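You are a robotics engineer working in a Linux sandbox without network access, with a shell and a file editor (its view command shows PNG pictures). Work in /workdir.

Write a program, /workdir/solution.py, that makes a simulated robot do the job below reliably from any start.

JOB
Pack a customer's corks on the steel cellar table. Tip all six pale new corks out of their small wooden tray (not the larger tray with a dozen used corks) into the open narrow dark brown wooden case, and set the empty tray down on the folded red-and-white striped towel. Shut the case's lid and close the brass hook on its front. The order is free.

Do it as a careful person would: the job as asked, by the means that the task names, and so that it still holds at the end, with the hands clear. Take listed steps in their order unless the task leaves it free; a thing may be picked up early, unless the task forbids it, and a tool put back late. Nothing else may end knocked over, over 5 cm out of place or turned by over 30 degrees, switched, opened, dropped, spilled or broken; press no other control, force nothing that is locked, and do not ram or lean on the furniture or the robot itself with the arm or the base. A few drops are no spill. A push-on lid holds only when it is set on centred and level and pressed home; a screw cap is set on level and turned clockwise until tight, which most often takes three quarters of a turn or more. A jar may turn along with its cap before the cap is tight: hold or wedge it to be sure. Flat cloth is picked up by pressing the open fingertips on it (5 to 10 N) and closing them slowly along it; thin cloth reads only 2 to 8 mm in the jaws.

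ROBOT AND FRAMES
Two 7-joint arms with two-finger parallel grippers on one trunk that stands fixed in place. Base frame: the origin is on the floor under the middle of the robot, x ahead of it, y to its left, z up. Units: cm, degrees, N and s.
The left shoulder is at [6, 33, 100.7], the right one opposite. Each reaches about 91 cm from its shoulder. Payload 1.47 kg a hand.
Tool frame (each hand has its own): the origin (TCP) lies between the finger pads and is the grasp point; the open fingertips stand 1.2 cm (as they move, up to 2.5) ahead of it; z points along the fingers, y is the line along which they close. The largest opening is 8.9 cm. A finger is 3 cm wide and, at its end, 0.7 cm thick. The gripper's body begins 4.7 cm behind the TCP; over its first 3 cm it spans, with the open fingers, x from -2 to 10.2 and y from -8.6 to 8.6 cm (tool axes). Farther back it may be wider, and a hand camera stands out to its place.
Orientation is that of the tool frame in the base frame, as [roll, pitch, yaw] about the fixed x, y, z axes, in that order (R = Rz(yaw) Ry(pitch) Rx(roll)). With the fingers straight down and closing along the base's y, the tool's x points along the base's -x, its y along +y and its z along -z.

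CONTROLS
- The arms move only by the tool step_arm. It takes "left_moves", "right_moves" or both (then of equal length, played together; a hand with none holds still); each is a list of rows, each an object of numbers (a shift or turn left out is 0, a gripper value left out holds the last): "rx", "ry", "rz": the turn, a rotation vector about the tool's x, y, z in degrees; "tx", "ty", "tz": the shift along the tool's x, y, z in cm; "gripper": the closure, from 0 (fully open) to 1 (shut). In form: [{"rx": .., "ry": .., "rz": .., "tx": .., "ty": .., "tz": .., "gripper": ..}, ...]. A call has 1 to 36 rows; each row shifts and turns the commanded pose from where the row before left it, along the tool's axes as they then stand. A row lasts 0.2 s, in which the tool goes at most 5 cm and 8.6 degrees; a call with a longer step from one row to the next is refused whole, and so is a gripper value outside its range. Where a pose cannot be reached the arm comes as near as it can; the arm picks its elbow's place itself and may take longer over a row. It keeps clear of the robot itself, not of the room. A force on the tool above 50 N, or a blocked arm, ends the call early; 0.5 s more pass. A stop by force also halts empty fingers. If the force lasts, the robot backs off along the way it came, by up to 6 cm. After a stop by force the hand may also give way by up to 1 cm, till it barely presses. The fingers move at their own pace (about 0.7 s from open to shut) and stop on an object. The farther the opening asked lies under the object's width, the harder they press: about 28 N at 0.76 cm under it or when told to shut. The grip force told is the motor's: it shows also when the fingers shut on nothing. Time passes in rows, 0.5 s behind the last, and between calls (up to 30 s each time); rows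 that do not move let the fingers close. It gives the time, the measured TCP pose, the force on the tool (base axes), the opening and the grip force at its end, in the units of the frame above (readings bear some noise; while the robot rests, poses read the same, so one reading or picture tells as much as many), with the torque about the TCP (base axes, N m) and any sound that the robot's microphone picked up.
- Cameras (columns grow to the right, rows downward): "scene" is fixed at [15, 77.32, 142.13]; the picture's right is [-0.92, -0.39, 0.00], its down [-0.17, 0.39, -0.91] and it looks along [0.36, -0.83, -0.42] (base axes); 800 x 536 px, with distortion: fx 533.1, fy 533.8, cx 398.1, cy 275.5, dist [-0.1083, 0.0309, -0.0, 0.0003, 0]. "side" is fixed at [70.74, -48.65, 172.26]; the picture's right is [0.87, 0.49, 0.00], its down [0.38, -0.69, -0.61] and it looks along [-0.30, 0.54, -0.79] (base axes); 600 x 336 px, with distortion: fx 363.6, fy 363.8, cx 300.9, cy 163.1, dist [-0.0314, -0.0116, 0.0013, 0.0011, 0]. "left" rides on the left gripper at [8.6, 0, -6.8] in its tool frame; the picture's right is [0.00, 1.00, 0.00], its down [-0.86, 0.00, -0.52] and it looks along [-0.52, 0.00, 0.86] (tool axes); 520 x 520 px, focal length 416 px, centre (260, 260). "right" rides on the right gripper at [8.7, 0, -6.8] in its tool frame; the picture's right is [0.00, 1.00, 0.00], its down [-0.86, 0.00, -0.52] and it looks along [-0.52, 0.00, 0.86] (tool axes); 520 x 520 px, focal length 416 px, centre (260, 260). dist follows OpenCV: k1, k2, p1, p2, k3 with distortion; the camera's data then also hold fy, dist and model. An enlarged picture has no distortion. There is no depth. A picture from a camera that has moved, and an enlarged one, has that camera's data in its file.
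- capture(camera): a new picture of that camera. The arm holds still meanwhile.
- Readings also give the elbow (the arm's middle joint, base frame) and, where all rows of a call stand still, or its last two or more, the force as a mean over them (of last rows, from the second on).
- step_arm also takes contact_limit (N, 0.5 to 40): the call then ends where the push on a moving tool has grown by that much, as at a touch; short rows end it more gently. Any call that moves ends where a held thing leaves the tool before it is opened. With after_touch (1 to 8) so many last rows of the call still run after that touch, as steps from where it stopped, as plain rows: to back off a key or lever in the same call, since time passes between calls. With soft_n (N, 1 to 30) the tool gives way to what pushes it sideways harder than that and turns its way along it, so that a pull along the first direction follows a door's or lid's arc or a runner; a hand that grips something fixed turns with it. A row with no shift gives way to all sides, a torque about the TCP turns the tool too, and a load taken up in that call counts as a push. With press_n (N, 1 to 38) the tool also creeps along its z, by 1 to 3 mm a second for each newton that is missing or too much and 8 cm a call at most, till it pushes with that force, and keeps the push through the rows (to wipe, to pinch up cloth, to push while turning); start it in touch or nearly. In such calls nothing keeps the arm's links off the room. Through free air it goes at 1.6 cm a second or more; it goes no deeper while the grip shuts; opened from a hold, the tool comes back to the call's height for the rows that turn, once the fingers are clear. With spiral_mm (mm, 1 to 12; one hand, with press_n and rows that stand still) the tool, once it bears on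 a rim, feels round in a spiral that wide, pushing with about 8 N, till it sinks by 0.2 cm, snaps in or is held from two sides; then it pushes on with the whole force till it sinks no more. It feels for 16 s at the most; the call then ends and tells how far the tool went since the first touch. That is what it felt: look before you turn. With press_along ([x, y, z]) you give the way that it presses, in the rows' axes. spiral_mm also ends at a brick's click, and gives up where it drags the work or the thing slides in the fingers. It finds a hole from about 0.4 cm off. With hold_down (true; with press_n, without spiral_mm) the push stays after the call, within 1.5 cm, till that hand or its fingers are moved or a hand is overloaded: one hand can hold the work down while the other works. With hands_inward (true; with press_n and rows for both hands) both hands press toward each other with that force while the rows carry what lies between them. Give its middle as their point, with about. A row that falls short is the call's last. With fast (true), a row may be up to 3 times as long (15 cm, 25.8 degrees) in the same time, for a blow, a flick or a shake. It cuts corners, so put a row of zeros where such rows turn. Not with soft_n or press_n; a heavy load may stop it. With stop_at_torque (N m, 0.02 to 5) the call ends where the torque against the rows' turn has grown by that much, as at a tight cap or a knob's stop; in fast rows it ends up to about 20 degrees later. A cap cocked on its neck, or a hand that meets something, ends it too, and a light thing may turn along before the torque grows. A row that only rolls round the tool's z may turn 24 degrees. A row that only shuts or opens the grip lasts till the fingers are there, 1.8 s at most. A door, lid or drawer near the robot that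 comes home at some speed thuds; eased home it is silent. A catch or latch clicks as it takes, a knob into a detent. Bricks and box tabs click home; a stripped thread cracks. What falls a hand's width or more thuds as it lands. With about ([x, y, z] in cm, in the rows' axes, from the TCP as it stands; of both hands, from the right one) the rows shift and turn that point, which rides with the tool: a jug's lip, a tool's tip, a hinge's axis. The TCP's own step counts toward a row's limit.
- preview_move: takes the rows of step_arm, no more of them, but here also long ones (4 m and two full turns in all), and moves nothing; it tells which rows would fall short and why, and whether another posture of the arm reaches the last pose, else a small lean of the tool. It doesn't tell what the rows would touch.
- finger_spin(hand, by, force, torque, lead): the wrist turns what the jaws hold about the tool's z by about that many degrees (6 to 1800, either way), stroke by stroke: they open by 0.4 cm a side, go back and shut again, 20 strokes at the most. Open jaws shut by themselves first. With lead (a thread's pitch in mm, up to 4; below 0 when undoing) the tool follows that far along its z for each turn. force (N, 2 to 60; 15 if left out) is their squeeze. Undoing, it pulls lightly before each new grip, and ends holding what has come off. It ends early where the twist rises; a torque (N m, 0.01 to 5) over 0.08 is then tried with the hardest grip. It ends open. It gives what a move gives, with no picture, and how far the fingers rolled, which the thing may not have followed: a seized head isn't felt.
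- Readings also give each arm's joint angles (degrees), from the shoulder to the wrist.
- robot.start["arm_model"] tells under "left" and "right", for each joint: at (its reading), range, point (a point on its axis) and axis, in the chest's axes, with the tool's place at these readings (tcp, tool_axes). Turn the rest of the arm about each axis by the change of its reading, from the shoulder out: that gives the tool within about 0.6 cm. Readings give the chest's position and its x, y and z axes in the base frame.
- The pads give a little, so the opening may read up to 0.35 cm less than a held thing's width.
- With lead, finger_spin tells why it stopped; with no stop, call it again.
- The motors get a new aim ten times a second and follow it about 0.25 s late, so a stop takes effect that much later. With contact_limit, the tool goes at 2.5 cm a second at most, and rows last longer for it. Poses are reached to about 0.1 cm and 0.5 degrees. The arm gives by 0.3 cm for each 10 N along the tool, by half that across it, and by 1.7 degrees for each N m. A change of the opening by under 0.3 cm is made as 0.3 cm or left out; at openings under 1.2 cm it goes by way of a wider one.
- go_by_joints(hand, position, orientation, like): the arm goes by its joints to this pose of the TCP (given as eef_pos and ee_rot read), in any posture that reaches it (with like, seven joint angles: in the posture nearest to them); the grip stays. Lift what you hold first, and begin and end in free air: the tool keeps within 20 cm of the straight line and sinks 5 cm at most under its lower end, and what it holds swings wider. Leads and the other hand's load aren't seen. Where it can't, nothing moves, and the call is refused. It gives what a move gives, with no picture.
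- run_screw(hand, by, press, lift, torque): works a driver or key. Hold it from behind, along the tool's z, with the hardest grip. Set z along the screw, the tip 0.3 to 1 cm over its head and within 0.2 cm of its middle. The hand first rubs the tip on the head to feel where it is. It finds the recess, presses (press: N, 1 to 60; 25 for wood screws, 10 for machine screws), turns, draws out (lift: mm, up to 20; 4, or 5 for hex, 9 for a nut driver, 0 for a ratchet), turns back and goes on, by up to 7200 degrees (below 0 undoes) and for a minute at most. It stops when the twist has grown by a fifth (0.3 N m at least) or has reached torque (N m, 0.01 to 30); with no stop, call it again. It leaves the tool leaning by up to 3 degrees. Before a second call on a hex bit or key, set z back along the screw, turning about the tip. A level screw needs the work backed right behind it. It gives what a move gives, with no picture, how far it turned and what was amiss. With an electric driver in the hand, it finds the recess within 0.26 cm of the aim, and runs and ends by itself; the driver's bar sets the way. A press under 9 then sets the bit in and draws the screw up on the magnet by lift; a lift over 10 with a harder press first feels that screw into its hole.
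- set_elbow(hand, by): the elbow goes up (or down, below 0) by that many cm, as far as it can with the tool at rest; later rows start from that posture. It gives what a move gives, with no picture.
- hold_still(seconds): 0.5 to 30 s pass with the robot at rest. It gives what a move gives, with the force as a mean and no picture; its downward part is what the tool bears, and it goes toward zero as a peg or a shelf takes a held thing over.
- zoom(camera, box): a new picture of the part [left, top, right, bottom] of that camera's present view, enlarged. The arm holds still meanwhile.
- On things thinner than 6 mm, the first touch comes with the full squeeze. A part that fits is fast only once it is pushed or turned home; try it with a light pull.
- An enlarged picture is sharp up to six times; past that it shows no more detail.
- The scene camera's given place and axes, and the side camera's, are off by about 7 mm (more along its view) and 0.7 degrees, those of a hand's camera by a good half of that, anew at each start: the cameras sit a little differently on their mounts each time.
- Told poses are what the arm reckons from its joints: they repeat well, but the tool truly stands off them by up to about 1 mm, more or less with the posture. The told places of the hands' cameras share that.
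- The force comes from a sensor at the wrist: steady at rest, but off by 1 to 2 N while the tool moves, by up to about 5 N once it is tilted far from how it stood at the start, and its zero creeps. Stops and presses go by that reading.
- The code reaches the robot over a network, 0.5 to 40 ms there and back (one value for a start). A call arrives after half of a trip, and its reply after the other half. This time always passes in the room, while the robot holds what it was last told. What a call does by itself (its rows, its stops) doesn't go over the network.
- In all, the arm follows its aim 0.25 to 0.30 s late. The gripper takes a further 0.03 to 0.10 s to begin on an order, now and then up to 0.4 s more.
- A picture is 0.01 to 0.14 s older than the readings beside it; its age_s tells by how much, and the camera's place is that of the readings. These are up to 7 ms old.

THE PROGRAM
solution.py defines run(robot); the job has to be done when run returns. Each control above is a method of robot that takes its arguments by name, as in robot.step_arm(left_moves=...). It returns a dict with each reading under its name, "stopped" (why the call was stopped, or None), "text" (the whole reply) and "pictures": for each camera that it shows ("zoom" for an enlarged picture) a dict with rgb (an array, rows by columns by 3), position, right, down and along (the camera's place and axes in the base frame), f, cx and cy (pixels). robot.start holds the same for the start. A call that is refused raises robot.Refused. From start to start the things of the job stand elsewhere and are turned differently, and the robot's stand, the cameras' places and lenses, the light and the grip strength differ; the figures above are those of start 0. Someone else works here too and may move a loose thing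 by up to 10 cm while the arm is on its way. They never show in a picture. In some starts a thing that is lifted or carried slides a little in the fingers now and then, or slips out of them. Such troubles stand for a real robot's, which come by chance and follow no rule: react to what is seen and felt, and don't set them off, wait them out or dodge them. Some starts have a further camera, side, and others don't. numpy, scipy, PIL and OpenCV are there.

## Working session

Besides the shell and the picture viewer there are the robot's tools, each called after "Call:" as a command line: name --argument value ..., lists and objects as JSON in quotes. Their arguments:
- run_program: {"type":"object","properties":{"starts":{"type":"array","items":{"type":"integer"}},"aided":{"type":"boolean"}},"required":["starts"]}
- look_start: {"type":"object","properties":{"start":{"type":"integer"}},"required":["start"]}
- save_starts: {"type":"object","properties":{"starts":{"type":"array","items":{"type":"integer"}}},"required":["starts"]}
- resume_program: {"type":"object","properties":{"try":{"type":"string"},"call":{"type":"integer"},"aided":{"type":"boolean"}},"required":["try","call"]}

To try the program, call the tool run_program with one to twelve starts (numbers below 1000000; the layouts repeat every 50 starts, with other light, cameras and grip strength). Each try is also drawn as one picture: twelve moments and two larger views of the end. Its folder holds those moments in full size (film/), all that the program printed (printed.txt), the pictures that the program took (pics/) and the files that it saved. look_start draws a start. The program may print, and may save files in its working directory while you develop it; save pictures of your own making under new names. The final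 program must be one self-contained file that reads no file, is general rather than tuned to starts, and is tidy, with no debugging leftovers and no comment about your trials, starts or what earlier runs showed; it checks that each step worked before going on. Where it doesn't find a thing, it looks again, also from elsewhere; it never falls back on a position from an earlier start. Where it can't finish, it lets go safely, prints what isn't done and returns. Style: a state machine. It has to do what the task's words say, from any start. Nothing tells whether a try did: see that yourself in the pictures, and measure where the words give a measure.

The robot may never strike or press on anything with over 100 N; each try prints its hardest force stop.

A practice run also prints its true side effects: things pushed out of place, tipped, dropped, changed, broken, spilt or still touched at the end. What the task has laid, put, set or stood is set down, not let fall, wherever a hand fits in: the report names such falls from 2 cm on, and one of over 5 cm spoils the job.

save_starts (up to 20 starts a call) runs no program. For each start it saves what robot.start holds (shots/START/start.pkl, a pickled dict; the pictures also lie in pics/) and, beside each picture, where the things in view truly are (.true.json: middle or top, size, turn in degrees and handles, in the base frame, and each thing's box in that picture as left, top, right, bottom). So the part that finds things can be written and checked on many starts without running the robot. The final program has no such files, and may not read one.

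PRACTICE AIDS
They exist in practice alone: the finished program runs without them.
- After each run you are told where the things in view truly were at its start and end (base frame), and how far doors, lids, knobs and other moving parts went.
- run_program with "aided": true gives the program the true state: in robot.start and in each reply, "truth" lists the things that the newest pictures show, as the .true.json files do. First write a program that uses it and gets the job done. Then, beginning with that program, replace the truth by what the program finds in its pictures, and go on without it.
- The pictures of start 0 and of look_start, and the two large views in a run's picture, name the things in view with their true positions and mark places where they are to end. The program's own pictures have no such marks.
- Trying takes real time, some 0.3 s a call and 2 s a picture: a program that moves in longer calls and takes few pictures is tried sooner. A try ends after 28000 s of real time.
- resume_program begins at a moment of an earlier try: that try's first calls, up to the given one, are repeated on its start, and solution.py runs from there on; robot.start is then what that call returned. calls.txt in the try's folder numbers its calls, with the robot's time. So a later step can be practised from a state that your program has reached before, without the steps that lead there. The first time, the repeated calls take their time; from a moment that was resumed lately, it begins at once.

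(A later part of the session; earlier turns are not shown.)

View /workdir/v/a.png

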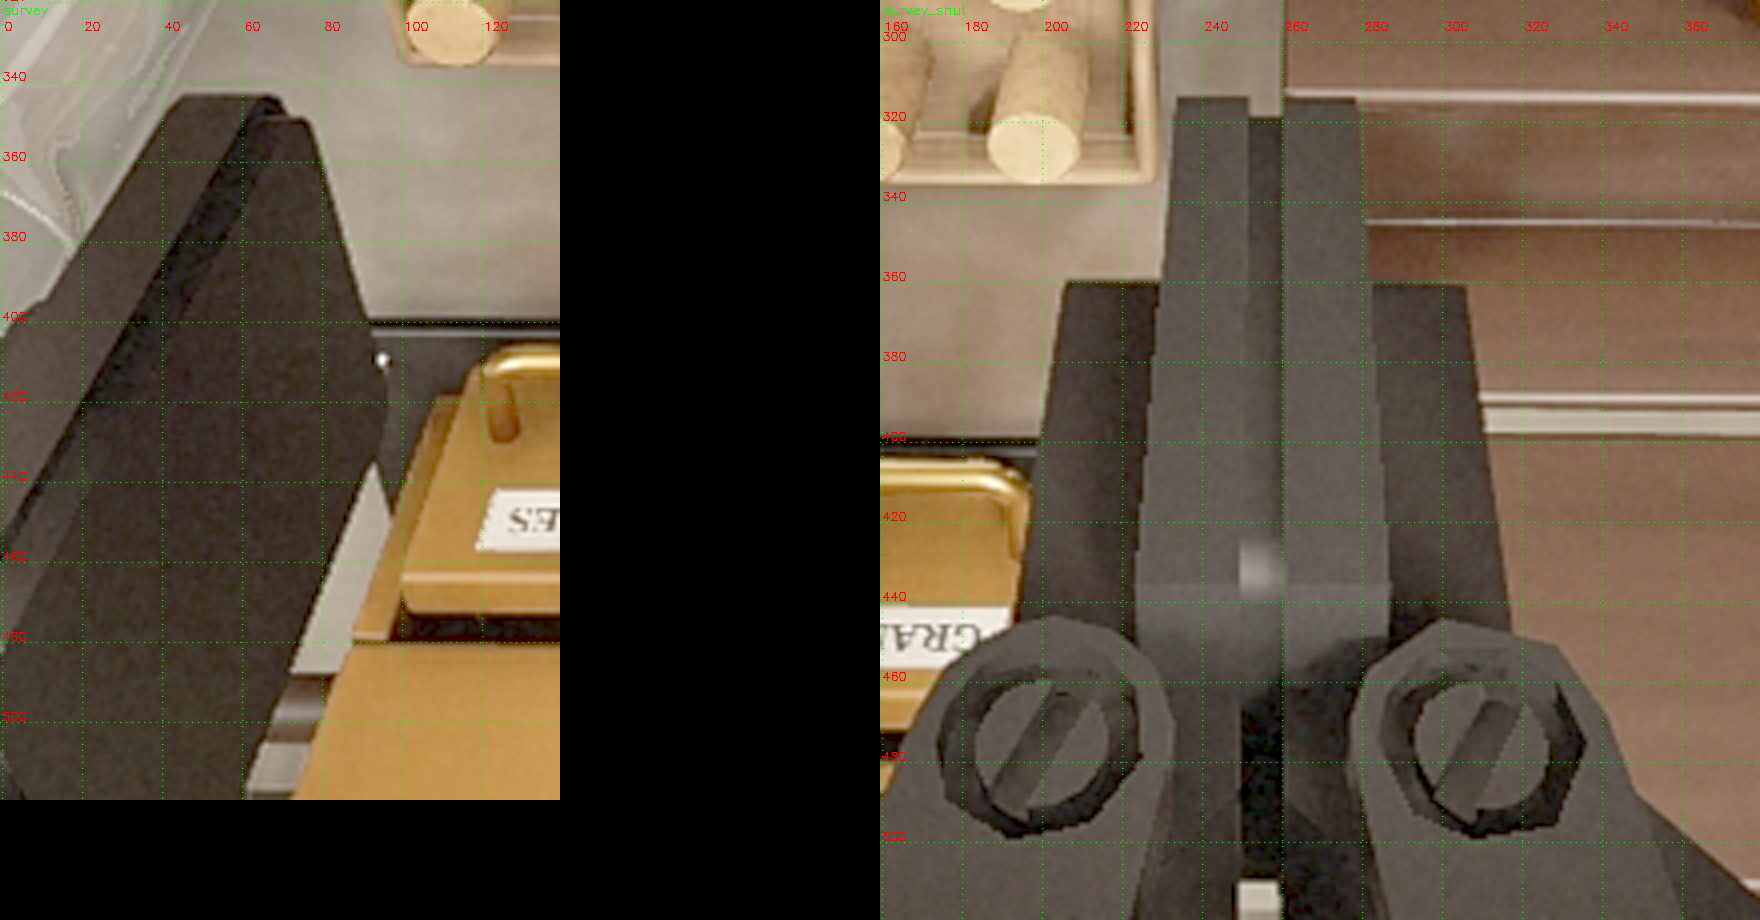

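```bash
cd /workdir && ls -la && ls runs shots src && cat base2.py common.py lidfn.py
```

```text
total 164
drwxr-xr-x  8 agent agent  4096 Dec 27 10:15 .
drwxr-xr-x 22 root  root   4096 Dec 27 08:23 ..
-rw-r--r--  1 agent agent  2283 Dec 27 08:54 base.py
-rw-r--r--  1 agent agent  2175 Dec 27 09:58 base2.py
-rw-r--r--  1 agent agent  1640 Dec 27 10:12 col.py
-rw-r--r--  1 agent agent   990 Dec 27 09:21 common.py
-rw-r--r--  1 agent agent  1540 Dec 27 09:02 explore.py
-rw-r--r--  1 agent agent  1338 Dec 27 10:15 fing0.py
-rw-r--r--  1 agent agent  1687 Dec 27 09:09 geo.py
-rw-r--r--  1 agent agent   816 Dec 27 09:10 geo2.py
-rw-r--r--  1 agent agent  1802 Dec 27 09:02 kin.py
-rw-r--r--  1 agent agent  1052 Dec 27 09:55 lg.py
-rw-r--r--  1 agent agent  2854 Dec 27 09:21 lid.py
-rw-r--r--  1 agent agent  1263 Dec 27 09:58 lidfn.py
-rw-r--r--  1 agent agent   715 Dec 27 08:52 mont.py
-rw-r--r--  1 agent agent  5007 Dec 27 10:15 mounts.pkl
-rw-r--r--  1 agent agent  3025 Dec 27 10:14 mounts.py
-rw-r--r--  1 agent agent  1888 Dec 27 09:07 ov.py
-rw-r--r--  1 agent agent   240 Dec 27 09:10 ov2.py
drwxr-xr-x  2 agent agent  4096 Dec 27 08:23 pics
-rw-r--r--  1 agent agent  3350 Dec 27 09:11 proto.py
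-rw-r--r--  1 agent agent  6403 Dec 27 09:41 proto2.py
-rw-r--r--  1 agent agent  9632 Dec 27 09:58 proto3.py
drwxr-xr-x 30 agent agent  4096 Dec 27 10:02 runs
drwxr-xr-x 32 agent agent  4096 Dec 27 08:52 shots
-rw-r--r--  1 agent agent 14060 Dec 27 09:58 solution.py
drwxr-xr-x  2 agent agent  4096 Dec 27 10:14 src
drwxr-xr-x  3 agent agent  4096 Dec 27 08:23 start0
-rw-r--r--  1 agent agent  1640 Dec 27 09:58 stub.py
-rw-r--r--  1 agent agent   552 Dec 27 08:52 summ.py
-rw-r--r--  1 agent agent   507 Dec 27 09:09 tri.py
drwxr-xr-x  2 agent agent  4096 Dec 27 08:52 v
-rw-r--r--  1 agent agent  4523 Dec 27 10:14 vis0.py
runs:
003_start0
004_start0
005_start0
006_start0
007_start7
008_start8
009_start1
009_start2
009_start7
009_start8
011_start19
011_start2
011_start28
011_start3
011_start4
011_start5
011_start6
011_start8
012_start10
012_start11
012_start12
012_start17
012_start2
012_start28
012_start3
012_start4
012_start8
012_start9

shots:
0
1
10
11
12
13
14
15
16
17
18
19
2
20
21
22
23
24
25
26
27
28
29
3
4
5
6
7
8
9

src:
a_geometry.py
import numpy as np, cv2
from scipy.spatial.transform import Rotation as Rot
def rpy(a): return Rot.from_euler('xyz',a,degrees=True).as_matrix()
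def rv(v): return Rot.from_rotvec(np.radians(v)).as_matrix()
def Rx(a): return rv([a,0,0])
def Ry(a): return rv([0,a,0])
def Rz(a): return rv([0,0,a])
OUT=rpy([180,0,0])   # fingers down, camera on the far side
INN=rpy([180,0,180])
class Bot:
    def __init__(s,robot):
        s.r=robot; s.last=robot.start
        s.cmd={h:s.pose(h) for h in('left','right')}
    def pose(s,h): return np.array(s.last[h+'_eef_pos']),rpy(s.last[h+'_ee_rot'])
    def rows(s,h,poses,step=4.5,turn=8,start=None):
        p,R=start or s.cmd[h]; out=[]
        for P,Q in poses:
            P=np.array(P,float); w=Rot.from_matrix(R.T@Q).as_rotvec(degrees=True)
            n=max(1,int(np.ceil(max(np.linalg.norm(P-p)/step,np.linalg.norm(w)/turn))))
            d=(P-p)/n
            for i in range(n):
                t=R.T@d; out.append(dict(tx=t[0],ty=t[1],tz=t[2],rx=w[0]/n,ry=w[1]/n,rz=w[2]/n)); R=R@rv(w/n)
            p,R=P,Q
        return [{k:float(v) for k,v in r.items()} for r in out]
    def move(s,h,*poses,step=4.5,turn=8,grip=None,**kw):
        rows=s.rows(h,poses,step,turn,s.pose(h))
        if grip is not None: rows[0]['gripper']=grip
        for i in range(0,len(rows),36):
            s.last=s.r.step_arm(**{h+'_moves':rows[i:i+36]},**kw)
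            if s.last['stopped']: break
        p,R=s.pose(h)
        if (np.linalg.norm(p-poses[-1][0])>.5 or s.last['stopped']) and kw.get('step',0)!=.5: print(h,s.last['t'],'err',np.round(p-poses[-1][0],1),(s.last['stopped'] or '')[:60])
        return s.last
    def grip(s,h,g):
        s.last=s.r.step_arm(**{h+'_moves':[dict(gripper=g)]}); return s.last
    def joints(s,h,p,R,like=None):
        kw=dict(like=list(like)) if like is not None else {}
        s.last=s.r.go_by_joints(hand=h,position=[float(x) for x in p],orientation=[float(x) for x in Rot.from_matrix(R).as_euler('xyz',degrees=True)],**kw)
        print(h,'joints',s.last[h+'_eef_pos'],s.last[h+'_joint angles'],s.last['t']); return s.last
def truth(rep,name):
    return [t for t in rep['truth'] if t['name']==name]
def T(R=np.eye(3),p=(0,0,0)):
    M=np.eye(4);M[:3,:3]=R;M[:3,3]=p;return M
def pr(M): return M[:3,3],M[:3,:3]
inv=np.linalg.inv
def sd(a): return np.sin(np.radians(a))
def cd(a): return np.cos(np.radians(a))
def leftgrip(u0=2.8,lam=62):
    s,c=sd(lam),cd(lam)
    R=np.array([[0,-c,s],[-1,0,0],[0,-s,-c]]).T
    return T(R,np.array([-6.2,u0,.65])-2.45*R[:,2]+1.6*R[:,0])
def pour(th,psiE=30,kapE=4,YE=4,XE=-1.3,a=6.5,b=7.5):
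    w=np.clip((th-65)/35,0,1); w=w*w*(3-2*w)
    R=Rz(8+(psiE-8)*w)@Rx(kapE*w)@Ry(th)
    lip=np.array([-1.5+(XE+1.5)*w,1.0+(YE-1.0)*w,0])
    low=min((R@[0,y,z])[2] for y in(-b,b) for z in(0,-2.2))
    lip[2]=8.3-low
    return T(R,lip-R@[a,0,2.2])
def show(b,cam):
    r=b.r.capture(camera=cam);o='      '
    for t in r.get('truth',[]):
        if t['name'] in('presentation case','cork tray'): o+=f" {t['name'][-4:]} {t['centre']} {t['yaw']} {t['tilt']}"
        if 'now' in t and 'case' in t['name']: o+=f" {t['name'][-4:]} {t['now']}"
    print(o);return r
def ahead(w):
    return 2.5-5.5*(np.sqrt(1-(0.7/5.5)**2*0)-np.sqrt(1-(w/2/6.9)**2))
LIDPTS=np.array([(r,n) for r in np.arange(4,11.21,.1) for n in(0,1.6)]+[(r,n) for r in np.arange(11.2,13.01,.1) for n in(.9,1.3)])
def fork(al,be,depth,play=0.3,extra=0):
    r=np.array([-cd(al),0,sd(al)]);n=np.array([sd(al),0,cd(al)])
    K=np.array([5.7,-7.5,7.5])+13*r+1.1*n
    t=np.array([cd(be),0,-sd(be)]);m=np.array([sd(be),0,cd(be)])
    P=np.outer(LIDPTS[:,0]-13,r)+np.outer(LIDPTS[:,1]-1.1,n)
    M=(P@m)[P@t<depth+0.2]
    lo,hi=M.min()-play,M.max()+play
    w=min(8.8,hi-lo+extra); mid=hi+extra/2-w/2
    R=np.array([[0,1,0],m,t]).T
    return T(R,K+(depth-ahead(w))*t+mid*m),w
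def hookpose(phi,pitch=45,back=0):
    R=Ry(pitch-90)@OUT
    y,z=1.6,4.3
    c=np.array([-5.85-back,y*cd(phi)+z*sd(phi)+0.62,4.5-y*sd(phi)+z*cd(phi)-0.85*sd(pitch)/cd(pitch)])
    return T(R,c-2.5*R[:,2]-1.6*R[:,0])
def gmove(b,h,PW,**kw):
    rows=b.rows(h,[pr(P) for P,w in PW],5,8.5,b.pose(h)); assert len(rows)==len(PW)
    for r,(P,w) in zip(rows,PW): r['gripper']=float(np.clip(1-w/8.88,0,1))
    b.last=b.r.step_arm(**{h+'_moves':rows},**kw); r=b.last
    if r.get('heard') or r['stopped'] or np.abs(r[h+'_force']).max()>3: print('lid',r[h+'_force'],r.get('heard'),r['stopped'])
```

```bash
cd /workdir && cat proto3.py && cat src/a_geometry.py
```

```text
import pickle
LOG=[];PREV={}
def note(b,tag,cam):
    r=b.r.capture(camera=cam)
    pic=dict(r['pictures'][cam]); pic['jpg']=cv2.imencode('.png',pic.pop('rgb'))[1]
    LOG.append(dict(tag=tag,cam=cam,pic=pic,truth=r['truth'],t=b.last['t'],holder=b.holder,read={k:v for k,v in b.last.items() if k not in('pictures','truth','text','arm_model')}))
    o=''
    for t in r['truth']:
        n=t['name']
        if n in('presentation case','folded tea towel') or (n=='cork tray' and b.holder is None):
            v=np.r_[t['centre'],t['yaw']/5,t['tilt']/5]
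            if n in PREV and np.abs(v-PREV[n]).max()>0.35: o+=f" {n[-5:]} MOVED {t['centre']} {t['yaw']} {t['tilt']}"
            PREV[n]=v
        if n=='cork tray' and b.holder:
            PREV.pop(n,0)
            h,G=b.holder; M=T(*b.pose(h)[::-1])@inv(G); d=inv(M)@np.r_[t['centre'],1]-[0,0,1.1,1]
            tl=np.degrees(np.arccos(np.clip(M[2,2],-1,1)))
            v=np.r_[d[:3],(tl-t['tilt'])/8]
            if np.abs(v-PREV.get('in',0)).max()>0.3: o+=f" inhand {np.round(d[:3],1)} tilt {t['tilt']} vs {tl:.0f} w {b.last[h+'_width']}";PREV['in']=v
    if o: print(tag,b.last['t'],o)
    for t in r['truth']: b.T[t['name']]=t
    return r
def run(robot):
    try: go(robot)
    finally: pickle.dump(dict(start={k:v for k,v in robot.start.items() if k!='pictures'},log=LOG),open('log.pkl','wb'))
def block(x,y,z,F=np.eye(4)): return F,np.array([x[0],y[0],z[0]]),np.array([x[1],y[1],z[1]])
def cloud(bs):
    o=[]
    for F,lo,hi in bs:
        g=np.stack(np.meshgrid(*[np.linspace(a,c,2+int(c-a)) for a,c in zip(lo,hi)]),-1).reshape(-1,3);o.append(g@F[:3,:3].T+F[:3,3])
    return np.vstack(o)
ap=lambda M,P:P@M[:3,:3].T+M[:3,3]
def gap(P,bs): return min(np.linalg.norm(np.maximum(0,np.maximum(lo-Q,Q-hi)),axis=1).min() for F,lo,hi in bs for Q in[ap(inv(F),P)])
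HAND=cloud([block((-3.3,3.3),(-6,6),(-15,-4.7)),block((-5.9,-3.3),(-2.5,2.5),(-12.5,-8.4)),block((3.3,11.6),(-1.3,1.3),(-10,-6.5)),block((-1.6,1.6),(-2.2,2.2),(-4.7,2.4))])
CASEB=[block((-5.5,5.5),(-12.5,12.5),(0,7.5)),block((-8.4,-5.5),(-2,6),(2,7.3)),block((-13,0),(-12.5,12.5),(0,1.6),T(Ry(105),[5.7,0,7.5]))]
TRAYC=cloud([block((-7.5,7.5),(-6.5,6.5),(0,2.2))])
def wallframe(H,inward):
    k=max(range(4),key=lambda k:(H[:3,:3]@Rz(90*k))[:,0]@inward)
    return H@T(Rz(90*k))@T(p=[-(7.2,6.2)[k%2],0,0]),k%2==0
def pinch(u,lean,side):
    s,c=sd(lean),cd(lean)
    R=np.array([[0,side*c,s],[side,0,0],[0,side*s,-c]]).T
    return T(R,np.array([0,u,.68+1.6*s])-2.47*R[:,2])
def ease(f,n): return [f(s*s*(3-2*s)) for s in np.arange(1,n+1)/n]
def go(robot):
    b=Bot(robot); b.T={}; b.holder=None
    up=lambda M,d:T(p=[0,0,d])@M
    cur=lambda h:T(*b.pose(h)[::-1])
    getC=lambda:T(Rz(b.T['presentation case']['yaw']+90),b.T['presentation case']['centre'][:2]+[88])
    getH=lambda:T(Rz(b.T['cork tray']['yaw']),np.array(b.T['cork tray']['centre'])-[0,0,1.1])
    held=lambda h:0.35<b.last[h+'_width']<1.1
    def hold(h,H): b.holder=(h,inv(H)@cur(h));PREV['in']=0
    note(b,'start','right');note(b,'start','left')
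    b.move('left',([42,16,120],INN));note(b,'survey','left')
    b.grip('left',1);note(b,'survey_shut','left')
    b.move('right',([42,-20,120],INN));note(b,'survey','right')
    b.grip('right',1);note(b,'survey_shut','right')
    for attempt in range(4):
        C=getC();b.holder=None
        def plan():
            W,short=wallframe(getH(),C[:3,0]);return W@pinch(0 if short else -2.25,0,1),short
        G,short=plan()
        b.move('right',pr(up(G@T(p=[0,3,0]),20)),grip=0.82);note(b,'above','right')
        for k in range(3):
            G,short=plan()
            b.move('right',pr(up(G@T(p=[0,3,0]),13)),grip=0.82);note(b,'near','right')
            G,short=plan()
            b.move('right',pr(up(G,5)),step=3);note(b,'close','right')
            if np.allclose(plan()[0],G,atol=.2):break
        b.move('right',pr(G),step=1,contact_limit=5)
        b.grip('right',1);H=getH();hold('right',H);GR=b.holder[1];note(b,'gripped','right')
        L=inv(C)@H;R0=L[:3,:3];p=L[:3,3].copy();p[2]=1.8
        ext=lambda R:np.abs(R[:2,:2])@[7.5,6.5]
        goal=np.array([min(p[0],4.8-ext(R0)[0]),max(p[1],-14.3-ext(R0)[1]),1.8])
        clear=lambda p:gap(np.vstack([ap(T(R0,p),TRAYC),ap(T(R0,p)@GR,HAND)]),CASEB)
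        path=[p]
        while np.linalg.norm(goal-p)>.3:
            d=np.clip(goal-p,-.5,.5)
            for m in(d*[0,1,0],d*[1,0,0]):
                if np.abs(m).max()>.01 and clear(p+m)>=min(1.5,clear(p))-1e-6: p=p+m;break
            else: print('boxed in');break
            path.append(p)
        path=path[::4]+[p]
        yaw0=np.degrees(np.arctan2(R0[1,0],R0[0,0]));wy=np.degrees(np.arctan2(*(inv(C)@G)[[1,0],1]))
        turn=(90 if short else 0)-wy
        P=[T(R0,q) for q in path]+ease(lambda s:T(R0,p+[0,0,8.7*s]),5)
        b.move('right',pr(C@T(R0,path[0]-[0,0,1.1])@GR),*[pr(C@M@GR) for M in P]);note(b,'lifted','right')
        if held('right'):
            def over(s):
                R=Rz(turn*np.clip((s-.25)/.75,0,1))@R0;k=min(1,s/.55)
                return T(R,[p[0]+(4.8-ext(R)[0]-p[0])*min(1,s/.25) if s<.25 else 4.8-ext(R)[0],p[1]+(-6.5-p[1])*k,10.5])
            b.move('right',*[pr(C@M@GR) for M in ease(over,26 if short else 14)]);note(b,'over','right')
        if held('right'): break
        print('LOST',b.last['t']);b.holder=None
        q,R=b.pose('right');b.move('right',(np.r_[q[:2],116],R),([42,-20,120],INN),grip=.82);note(b,'lost','right')
        if b.T['cork tray']['tilt']>5 or b.T['cork tray']['centre'][2]>90: print('tray at',b.T['cork tray']);return
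    S=C@over(1)
    b.move('right',pr(up(S,-3.6)@GR),step=.5,contact_limit=4);note(b,'rested','right')
    high=(cur('right')@inv(GR))[2,3]-95.5;print('rest high',round(high,2))
    if high>.3 or not short:
        b.grip('right',.82);b.holder=None;note(b,'released','right')
        G=wallframe(getH(),C[:3,1])[0]@pinch(0,0,1)
        if not short:
            b.move('right',pr(up(cur('right'),6)),step=2);note(b,'regrip0','right')
            b.move('right',pr(up(G@T(p=[0,3,0]),12)));note(b,'regrip1','right')
            G=wallframe(getH(),C[:3,1])[0]@pinch(0,0,1)
            b.move('right',pr(up(G,5)),step=3)
        b.move('right',pr(G),step=1,contact_limit=5);b.grip('right',1);hold('right',getH());note(b,'regripped','right')
    H=getH();W=wallframe(H,C[:3,0])[0];G=W@pinch(2.05,62,-1);H=W@T(p=[6.2,0,0]);GL=inv(H)@G
    b.move('left',pr(up(G@T(p=[0,-2.5,-9]),6)),grip=0.82);note(b,'take_far','left')
    b.move('left',pr(G@T(p=[0,0,-4])),step=2);note(b,'take_near','left')
    b.move('left',pr(G),step=1,contact_limit=4)
    b.grip('left',1)
    if not held('left'): print('left missed');return
    b.grip('right',0.82);b.holder=('left',GL);PREV['in']=0;note(b,'taken','left')
    b.move('right',pr(up(cur('right'),6)),step=2)
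    p,R=b.pose('right')
    b.move('right',(p+[-3,-9,8],Rz(-90)@INN),([C[0,3]-8,C[1,3]-14,116],Rz(35)@Ry(-45)@OUT),grip=0)
    note(b,'watch','right');C=getC()
    b.move('left',pr(up(G,1)),pr(up(G,2.5)),pr(C@pour(15)@GL),step=1.8,turn=4);note(b,'pour15','right');note(b,'pour15','left')
    for lo,hi in((15,60),(60,115)):
        b.move('left',*[pr(C@pour(th)@GL) for th in np.arange(lo+2.5,hi+1,2.5)]);note(b,f'pour{hi}','left')
    note(b,'pour115','right')
    b.move('left',*[pr(C@pour(th)@GL) for th in np.arange(110,59,-5)],pr(C@T(p=[-3,6,11])@GL));note(b,'poured','right');note(b,'poured','left')
    if not held('left'): print('left lost');return
    w=b.T['folded tea towel'];W=T(np.eye(3),w['centre'][:2]+[89.7])
    b.move('left',pr(T(p=[C[0,3]-3,max(W[1,3],C[1,3]+22),99])@GL),pr(up(W,6)@GL),step=3.5);note(b,'over_towel','left')
    if not held('left'): print('left lost');return
    w=b.T['folded tea towel'];W=T(np.eye(3),w['centre'][:2]+[89.7])
    b.move('left',pr(up(W,2.5)@GL),step=2)
    b.last=robot.step_arm(left_moves=b.rows('left',[pr(up(W,-1)@GL)],.4,8,b.pose('left')),contact_limit=3);note(b,'low_towel','left')
    b.grip('left',0.8);b.holder=None
    b.move('left',pr(cur('left')@T(p=[0,0,-5])),step=1.5)
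    p,R=b.pose('left'); b.move('left',(p+[0,0,12],R),grip=0);note(b,'placed','left')
    b.move('right',([C[0,3]-5,C[1,3]-3,114],Rz(15)@Ry(-45)@OUT));r=note(b,'count','right');C=getC()
    K=np.array([(inv(C)@np.r_[t['centre'],1])[:3] for t in r['truth'] if t['name']=='new cork'])
    print('corks in',((np.abs(K)<[5,12,7]).all(1)).sum())
    be=lambda a:np.interp(a,[0,60,105],[50,53,55])
    dp=lambda a:np.interp(a,[0,15,50,78,105],[1.3,1.4,2.6,2.9,3.6])
    F,w=fork(105,55,3.6,extra=1.5);F=C@F
    b.move('right',pr(F@T(p=[0,0,-12])),grip=1-w/8.88);note(b,'lid_near','right');C=getC();F=C@fork(105,55,3.6,extra=1.5)[0]
    b.move('right',pr(F),step=1.5)
    for A in(np.arange(105,12,-3),np.arange(12,-1.1,-.75)):
        PW=[fork(max(a,0),be(a),dp(a)) for a in A]
        gmove(b,'right',[(C@T(p=[0,0,min(0,a)*.2])@P,w) for (P,w),a in zip(PW,A)])
    p,R=b.pose('right')
    b.move('right',(p+[-1.5,0,0.5],R),(p+[-3,0,8],R),step=1.5);note(b,'lid_shut','right')
    b.move('right',pr(C@T(p=[-3,0,16])@hookpose(82)),grip=1);note(b,'hook_far','right');C=getC()
    b.move('right',pr(C@T(p=[0,-1,5])@hookpose(82,back=3)),step=2);note(b,'hook_near','right');C=getC()
    b.move('right',pr(C@hookpose(82,back=2.5)),pr(C@hookpose(82)),step=1.2)
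    b.move('right',*[pr(C@hookpose(a)) for a in np.linspace(80,-3,22)])
    b.move('right',pr(C@hookpose(8)),pr(C@T(p=[-5,-1,5])@hookpose(8)),step=1.5);note(b,'hooked','right')
    b.move('right',pr(C@T(p=[-6,-1,12])@hookpose(8)),grip=0);note(b,'end','right')
    print('lid',b.T['sommelier case lid']['now'],'hook',b.T['sommelier case hook']['now'])
import itertools

import cv2
import numpy as np
from scipy.spatial.transform import Rotation

inv = np.linalg.inv
norm = np.linalg.norm
X, Y, Z = np.eye(3)


# ---------------------------------------------------------------- geometry

def sin(degrees):
    return np.sin(np.radians(degrees))


def cos(degrees):
    return np.cos(np.radians(degrees))


def frame(axes=np.eye(3), origin=(0, 0, 0)):
    pose = np.eye(4)
    pose[:3, :3], pose[:3, 3] = axes, origin
    return pose


def shift(x=0.0, y=0.0, z=0.0):
    return frame(origin=(x, y, z))


def turn(x=0.0, y=0.0, z=0.0):
    """A turn by the rotation vector (x, y, z) in degrees."""
    return frame(Rotation.from_rotvec([x, y, z], degrees=True).as_matrix())


def twist(step):
    """The pose given by a shift and a rotation vector."""
    return shift(*step[:3]) @ turn(*step[3:])


def difference(start, end):
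    """The shift and rotation vector from one pose to another, in the first one's axes."""
    step = inv(start) @ end
    return np.r_[step[:3, 3], Rotation.from_matrix(step[:3, :3]).as_rotvec(degrees=True)]


def place(pose, points):
    return np.asarray(points, float) @ pose[:3, :3].T + pose[:3, 3]


def heading(pose):
    return np.degrees(np.arctan2(pose[1, 0], pose[0, 0]))


def slope(pose):
    return np.degrees(np.arccos(np.clip(pose[2, 2], -1, 1)))


def smooth(share):
    share = np.clip(share, 0, 1)
    return share * share * (3 - 2 * share)


def grid(*axes):
    return np.array(list(itertools.product(*axes)), float)


class Box:
    """A block given by its extents along the axes of a frame."""

    def __init__(self, x, y, z, pose=np.eye(4)):
        self.extents = np.array([x, y, z], float)
        self.pose = pose

    def at(self, pose):
        return Box(*self.extents, pose @ self.pose)

    def points(self, spacing=1.0):
        axes = [np.linspace(low, high, 2 + int((high - low) / spacing)) for low, high in self.extents]
        return place(self.pose, grid(*axes))

    def distance(self, points):
        local = place(inv(self.pose), points)
        low, high = self.extents.T
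        return norm(np.maximum(0, np.maximum(low - local, local - high)), axis=-1)

    def crossed(self, eye, points, reach=1.0):
        """Whether the rays from the eye, reach times as long as to the points, meet the block."""
        start = place(inv(self.pose), eye)
        rays = place(inv(self.pose), points) - start
        times = (self.extents.T[:, None] - start) / np.where(rays == 0, 1e-9, rays)
        enter, leave = times.min(0).max(1), times.max(0).min(1)
        return (enter < leave) & (leave > 0) & (enter < reach)


def clearance(points, boxes):
    return min(box.distance(points).min() for box in boxes)
```

```bash
cd /workdir && cat vis0.py mounts.py fing0.py lg.py stub.py
```

```text
exec(open('/workdir/src/a_geometry.py').read())
from scipy.ndimage import gaussian_filter1d, maximum_filter1d
TABLE=88.
def white_of(rgb):
    im=cv2.GaussianBlur(rgb.astype(np.float32),(0,0),1.5).reshape(-1,3)+2
    im=im[im.mean(1)>70];ch=np.log(im[:,0]/im[:,2]);lo,hi=np.percentile(ch,[3,25])
    return np.median(im[(ch>lo)&(ch<hi)],0)
class View:
    def __init__(s,pic,mount=np.eye(4),white=np.ones(3)*150,own=()):
        s.pose=frame(np.array([pic['right'],pic['down'],pic['along']]).T,pic['position'])@mount
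        s.eye=s.pose[:3,3];s.f=pic['f'];s.centre=np.array([pic['cx'],pic['cy']])-.5
        s.rgb=pic['rgb'];s.own=list(own)
        im=(cv2.GaussianBlur(pic['rgb'].astype(np.float32),(0,0),.7)+6)/np.float32(white+6)
        r,g,b=np.log(im).transpose(2,0,1)
        s.colour=np.dstack([np.log(im.mean(2)),r-g,g-b])
    def project(s,P):
        q=place(inv(s.pose),P)
        return s.centre+s.f*q[...,:2]/np.maximum(q[...,2:],1e-3)
    def inside(s,px,margin=2): return ((px>margin)&(px<np.array(s.rgb.shape[1::-1])-1-margin)).all(-1)
    def read(s,px):
        m=np.float32(np.clip(px,-9,9999))
        return cv2.remap(s.colour,m.reshape(-1,m.shape[-2],2),None,cv2.INTER_LINEAR,borderMode=cv2.BORDER_REPLICATE).reshape(*px.shape[:-1],3)
def gripper(width):
    h=width/2;tip=2.5-5.5*(1-np.sqrt(1-(h/6.9)**2))
    return [Box((-1.8,1.8),sorted((s*a,s*b)),z) for s in(-1,1) for a,b,z in((h-.15,h+1.55,(tip-4.5,tip+.15)),(h*.5,h+3.5,(-8,tip-3.3)))]
def segment(a,b,inward,spacing=.35):
    a,b=np.array(a,float),np.array(b,float);n=max(2,int(norm(b-a)/spacing));t=(np.arange(n)+.5)/n
    return np.hstack([a+t[:,None]*(b-a),np.tile((b-a)/norm(b-a),(n,1)),np.tile(inward,(n,1))])
def outline(box,eye,rho=0,ids=None,tag=''):
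    e=place(inv(box.pose),eye);lo,hi=box.extents.T;out=[]
    for k in range(3):
        i,j=(k+1)%3,(k+2)%3
        for si,sj in grid((-1,1),(-1,1)):
            n=np.zeros(3);n[i],n[j]=si,sj
            c=np.where(n>0,hi,lo)
            if (si*(e[i]-c[i])>0)==(sj*(e[j]-c[j])>0): continue
            m=np.cross(np.eye(3)[k],e-c);m*=np.sign(m@n)/norm(m)
            a=c+rho*(m-n);b=a.copy();a[k],b[k]=lo[k]+.3,hi[k]-.3
            out.append(segment(place(box.pose,a),place(box.pose,b),-box.pose[:3,:3]@m))
            if ids is not None: ids+= [f'{tag}{n.astype(int).tolist()}']*len(out[-1])
    return np.vstack(out)
BODY=Box((-5.5,5.5),(-12.5,12.5),(0,7.5))
def lidframe(a): return shift(5.7,0,7.5)@turn(y=a)
LID=Box((-11.2,-.2),(-12.5,12.5),(0,1.6))
TAB=Box((-13,-11.2),(-10,-5),(.9,1.4))
HOOKZONE=Box((-8.6,-5.5),(-2.5,6.5),(1.5,7.3))
TRAY=Box((-7.5,7.5),(-6.5,6.5),(0,2.2))
DARK=np.array([[-1/.22,0,0],[0,1/.12,0]]);PALE=np.array([[1/.12,0,0],[0,0,1/.08]])
def case_edges(eye,angle=105,rho=.15,ids=None):
    L=lidframe(angle);parts=[BODY,LID.at(L)];rest=[TAB.at(L),HOOKZONE,Box((-12.6,-11.2),(-.7,.7),(-.2,1.3),L)]
    I=[];E=np.vstack([outline(b,eye,rho,I,t) for b,t in zip(parts,'BL')])
    o=E[:,:3]-.3*E[:,6:]
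    k=~np.any([b.crossed(eye,o,9) for b in parts+rest],0)
    if ids is not None: ids+=list(np.array(I)[k])
    return E[k]
def tray_edges(eye,rho=.15,ids=None):
    I=[];E=[outline(TRAY,eye,rho,I,'T')]
    for k in range(4):
        R=turn(z=90*k);a,b=(7.5,6.5)[::1-2*(k%2)];e=place(inv(R),eye)
        for x,s,name in((a,-1,'out'),(a-.6,1,'in')):
            facing=(e[0]-x)*s<0
            if name=='out' and not facing: continue
            E.append(segment(*place(R,[[x,-b+1,2.2],[x,b-1,2.2]]),s*R[:3,0]));I+=[name+('F' if facing else 'C')]*len(E[-1])
    if ids is not None: ids+=I
    return np.vstack(E)
def normals(view,pose,E):
    P=place(pose,E[:,:3]);px=view.project(P)
    t=view.project(P+.01*E[:,3:6]@pose[:3,:3].T)-px;w=view.project(P+.01*E[:,6:9]@pose[:3,:3].T)-px
    t/=norm(t,axis=1,keepdims=True)+1e-12;n=t[:,::-1]*[1,-1];n*=np.sign((n*w).sum(1))[:,None]
    ok=view.inside(px,4)
    for b in view.own: ok&=~b.crossed(view.eye,P)
    return P,px,t,n,ok
def responses(view,px,t,n,reach,filt):
    d=np.arange(-reach-1,reach+1.1,.5)
    c=np.mean([view.read(px[:,None]+k*t[:,None]+d[:,None]*n[:,None]) for k in(-2,-1,0,1,2)],0)
    r=((c[:,4:]-c[:,:-4])@filt.T)
    r=norm(np.maximum(r,0),axis=2)
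    return d[2:-2],r
def nearest(d,r,sigma):
    peak=(r[:,1:-1]>=r[:,:-2])&(r[:,1:-1]>r[:,2:])&(r[:,1:-1]>.35)
    s=peak*np.tanh(r[:,1:-1]/1.5)*np.exp(-.5*(d[1:-1]/sigma)**2)
    k=s.argmax(1)+1;i=np.arange(len(r));a,b,c=r[i,k-1],r[i,k],r[i,k+1]
    return d[k]+.25*(a-c)/np.minimum(a-2*b+c,-1e-6)*(s.max(1)>0),np.tanh(b/1.5)*(s.max(1)>0)
from vis0 import *
import lg,glob,os,pickle,sys
def toolpose(e): 
    r=e['read'];h=e['cam'];return frame(Rotation.from_euler('xyz',r[h+'_ee_rot'],degrees=True).as_matrix(),r[h+'_eef_pos'])
def things(e):
    tr={t['name']:t for t in e['truth']};o={}
    if 'presentation case' in tr and 'sommelier case lid' in tr:
        t=tr['presentation case'];o['case']=shift(*t['centre'][:2],88)@turn(z=t['yaw']+90),tr['sommelier case lid']['now']
    if 'cork tray' in tr and tr['cork tray']['tilt']==0:
        t=tr['cork tray'];o['tray']=shift(*t['centre'])@shift(z=-1.1)@turn(z=t['yaw']),None
    return o
def mkview(e,mount,white): return View(e['pic'],mount,white,[b.at(toolpose(e)) for b in gripper(e['read'][e['cam']+'_width'])])
def solve(d,cam,stats=None):
    es=[e for e in d['log'] if e['cam']==cam and e['tag'] in('start','survey','above','near','close','lost','count','placed','end','hook_far','take_far','lid_shut')]
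    white=white_of(es[0]['pic']['rgb']);x=np.zeros(6)
    base=[mkview(e,np.eye(4),white) for e in es];told=[v.pose.copy() for v in base]
    for it,reach in enumerate((14,14,12,10,8,6,5,4,3,3,2.5,2.5,2.5)):
        A=np.diag(1/np.array([.4]*3+[.5]*3)**2);b=-A@x
        for e,v,P0 in zip(es,base,told):
            if it<3 and e['tag'] in('close','near','take_far','hook_far','lid_shut'): continue
            v.pose=P0@twist(x);v.eye=v.pose[:3,3]
            for name,(pose,a) in things(e).items():
                ids=[];eye=place(inv(pose),v.eye)
                E=case_edges(eye,a,ids=ids) if name=='case' else tray_edges(eye,ids=ids)
                P,px,t,n,ok=normals(v,pose,E)
                if name=='tray' and it<6: ok&=np.array([i[0]=='T' for i in ids])
                if ok.sum()<5: continue
                P,px,t,n=P[ok],px[ok],t[ok],n[ok]
                off,w=nearest(*responses(v,px,t,n,int(reach*1.6),DARK if name=='case' else PALE),reach)
                J=[]
                for k in range(6):
                    keep=v.pose;v.pose=P0@twist(x+np.eye(6)[k]*.01);J.append(((v.project(P)-px)*n).sum(1)/.01);v.pose=keep
                J=np.array(J).T;dist=norm(P-v.eye,axis=1)
                sc=np.maximum(reach/3,.1*v.f/dist);w2=w/(1+(off/sc)**2)/sc**2*.3
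                A+=J.T@(J*w2[:,None]);b+=J.T@(w2*off)
                if stats is not None and it==12:
                    for i,o,ww,ds in zip(np.array(ids)[ok],off,w,dist): stats.setdefault(i,[]).append((o*ds/v.f,ww,ds))
        x=x+np.linalg.solve(A,b)
    return x,white
if __name__=='__main__':
    M={};stats={}
    for run in sorted(glob.glob('runs/01[12]_*')):
        run=os.path.basename(run);d=lg.load(run)
        for cam in('right','left'): M[run,cam]=solve(d,cam,stats)
        print(run,np.round(M[run,'right'][0],2),np.round(M[run,'left'][0],2))
    pickle.dump(M,open('mounts.pkl','wb'))
    for k,v in sorted(stats.items()):
        v=np.array(v);g=v[:,1]>.3
        if len(v)>300: print(k,len(v),'found %.2f'%g.mean(),'med %.3f'%np.median(v[g,0]),'mad %.3f'%np.median(np.abs(v[g,0]-np.median(v[g,0]))))
from mounts import *
M=pickle.load(open('mounts.pkl','rb'))
def toolview(e,x,white):
    v=mkview(e,twist(x),white);v.pose=inv(toolpose(e))@v.pose;v.eye=v.pose[:3,3];v.own=[];return v
if __name__=='__main__':
    ims=[]
    for tag in('survey','survey_shut'):
        acc=[]
        for run in('011_start4','011_start5','011_start3','012_start8','012_start17','011_start28'):
            d=lg.load(run);e=[e for e in d['log'] if e['tag']==tag and e['cam']=='right'][0]
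            v=toolview(e,*M[run,'right'])
            s=120;y0=2.8 if tag=='survey' else -.5
            U,V=np.meshgrid(np.arange(0,5.5,1/s)+y0,np.arange(3,-4,-1/s))
            for sg in(1,-1):
                P=np.stack([U*0+1.6,sg*U,V],-1);m=np.float32(v.project(P))
                acc.append(cv2.remap(v.rgb,m[...,0],m[...,1],cv2.INTER_CUBIC).astype(float))
        im=(255*(np.mean(acc,0)/255)**.45).astype(np.uint8)
        for a in np.arange(-1,9,.5):
            x=int((a-y0)*s)
            if 0<=x<im.shape[1]: im[::5,x]=(0,255,0);cv2.putText(im,str(a),(x+2,30),0,.4,(255,0,0),1)
        for a in np.arange(-4,3,.5):
            y=int((3-a)*s)
            if y<im.shape[0]: im[y,::5]=(0,255,0);cv2.putText(im,str(a),(2,y-2),0,.4,(255,0,0),1)
        ims.append((tag,im))
    lg.sheet(ims,2,1.0001);print(inv(toolpose(e))@mkview(e,np.eye(4),np.ones(3)).pose)
import pickle,cv2,numpy as np,sys
def load(run):
    d=pickle.load(open(f'/workdir/runs/{run}/log.pkl','rb'))
    for e in d['log']: e['pic']['rgb']=cv2.imdecode(e['pic']['jpg'],1)
    return d
def sheet(ims,cols,scale,out='/workdir/v/a.png'):
    o=[]
    for name,im in ims:
        im=cv2.resize(im[:,:,::-1],None,fx=scale,fy=scale,interpolation=cv2.INTER_AREA if scale<1 else cv2.INTER_CUBIC).copy()
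        cv2.putText(im,name,(3,14),0,.45,(0,255,0),1);o.append(im)
    h=max(i.shape[0] for i in o);w=max(i.shape[1] for i in o)
    M=np.zeros(((len(o)+cols-1)//cols*h,cols*w,3),np.uint8)
    for k,i in enumerate(o): M[k//cols*h:k//cols*h+i.shape[0],k%cols*w:k%cols*w+i.shape[1]]=i
    cv2.imwrite(out,M)
if __name__=='__main__':
    ims=[]
    for a in sys.argv[3:]:
        run,tags=a.split(':');d=load(run)
        for i,e in enumerate(d['log']):
            if e['tag'] in tags.split(',') or str(i) in tags.split(','): ims.append((f"{run[-8:]} {i} {e['tag']} {e['cam'][0]}",e['pic']['rgb']))
    sheet(ims,int(sys.argv[1]),float(sys.argv[2]))
import pickle,json,glob,numpy as np,sys,os
from scipy.spatial.transform import Rotation as Rot
class Stub:
    class Refused(Exception): pass
    def __init__(s,n):
        s.start=pickle.load(open(f'/workdir/shots/{n}/start.pkl','rb'))
        s.truth=[];seen=set()
        for f in glob.glob(f'/workdir/shots/{n}/pics/*.true.json'):
            for t in json.load(open(f))['things']:
                k=(t['name'],tuple(t['centre']))
                if k not in seen: seen.add(k);s.truth.append(t)
        s.start['truth']=s.truth
        s.r={k:v for k,v in s.start.items() if k not in('pictures','truth')}
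    def step_arm(s,**kw):
        for h in('left','right'):
            rows=kw.get(h+'_moves')
            if not rows: continue
            assert 1<=len(rows)<=36
            p=np.array(s.r[h+'_eef_pos']);R=Rot.from_euler('xyz',s.r[h+'_ee_rot'],degrees=True)
            for r in rows:
                t=np.array([r.get(k,0) for k in('tx','ty','tz')]);w=np.array([r.get(k,0) for k in('rx','ry','rz')])
                assert np.linalg.norm(t)<=5 and np.linalg.norm(w)<=8.6
                p=p+R.apply(t);R=R*Rot.from_rotvec(w,degrees=True)
                if 'gripper' in r: assert 0<=r['gripper']<=1; s.r[h+'_width']=max(.6,8.88*(1-r['gripper']))
                s.r['t']+=.2
            s.r[h+'_eef_pos']=p.tolist();s.r[h+'_ee_rot']=R.as_euler('xyz',degrees=True).tolist()
        return dict(s.r,stopped=None)
    def capture(s,camera): return dict(text='',pictures={camera:dict(s.start['pictures'][camera])},truth=s.truth)
if __name__=='__main__':
    import solution; os.chdir('/tmp'); solution.run(Stub(int(sys.argv[1])))
```

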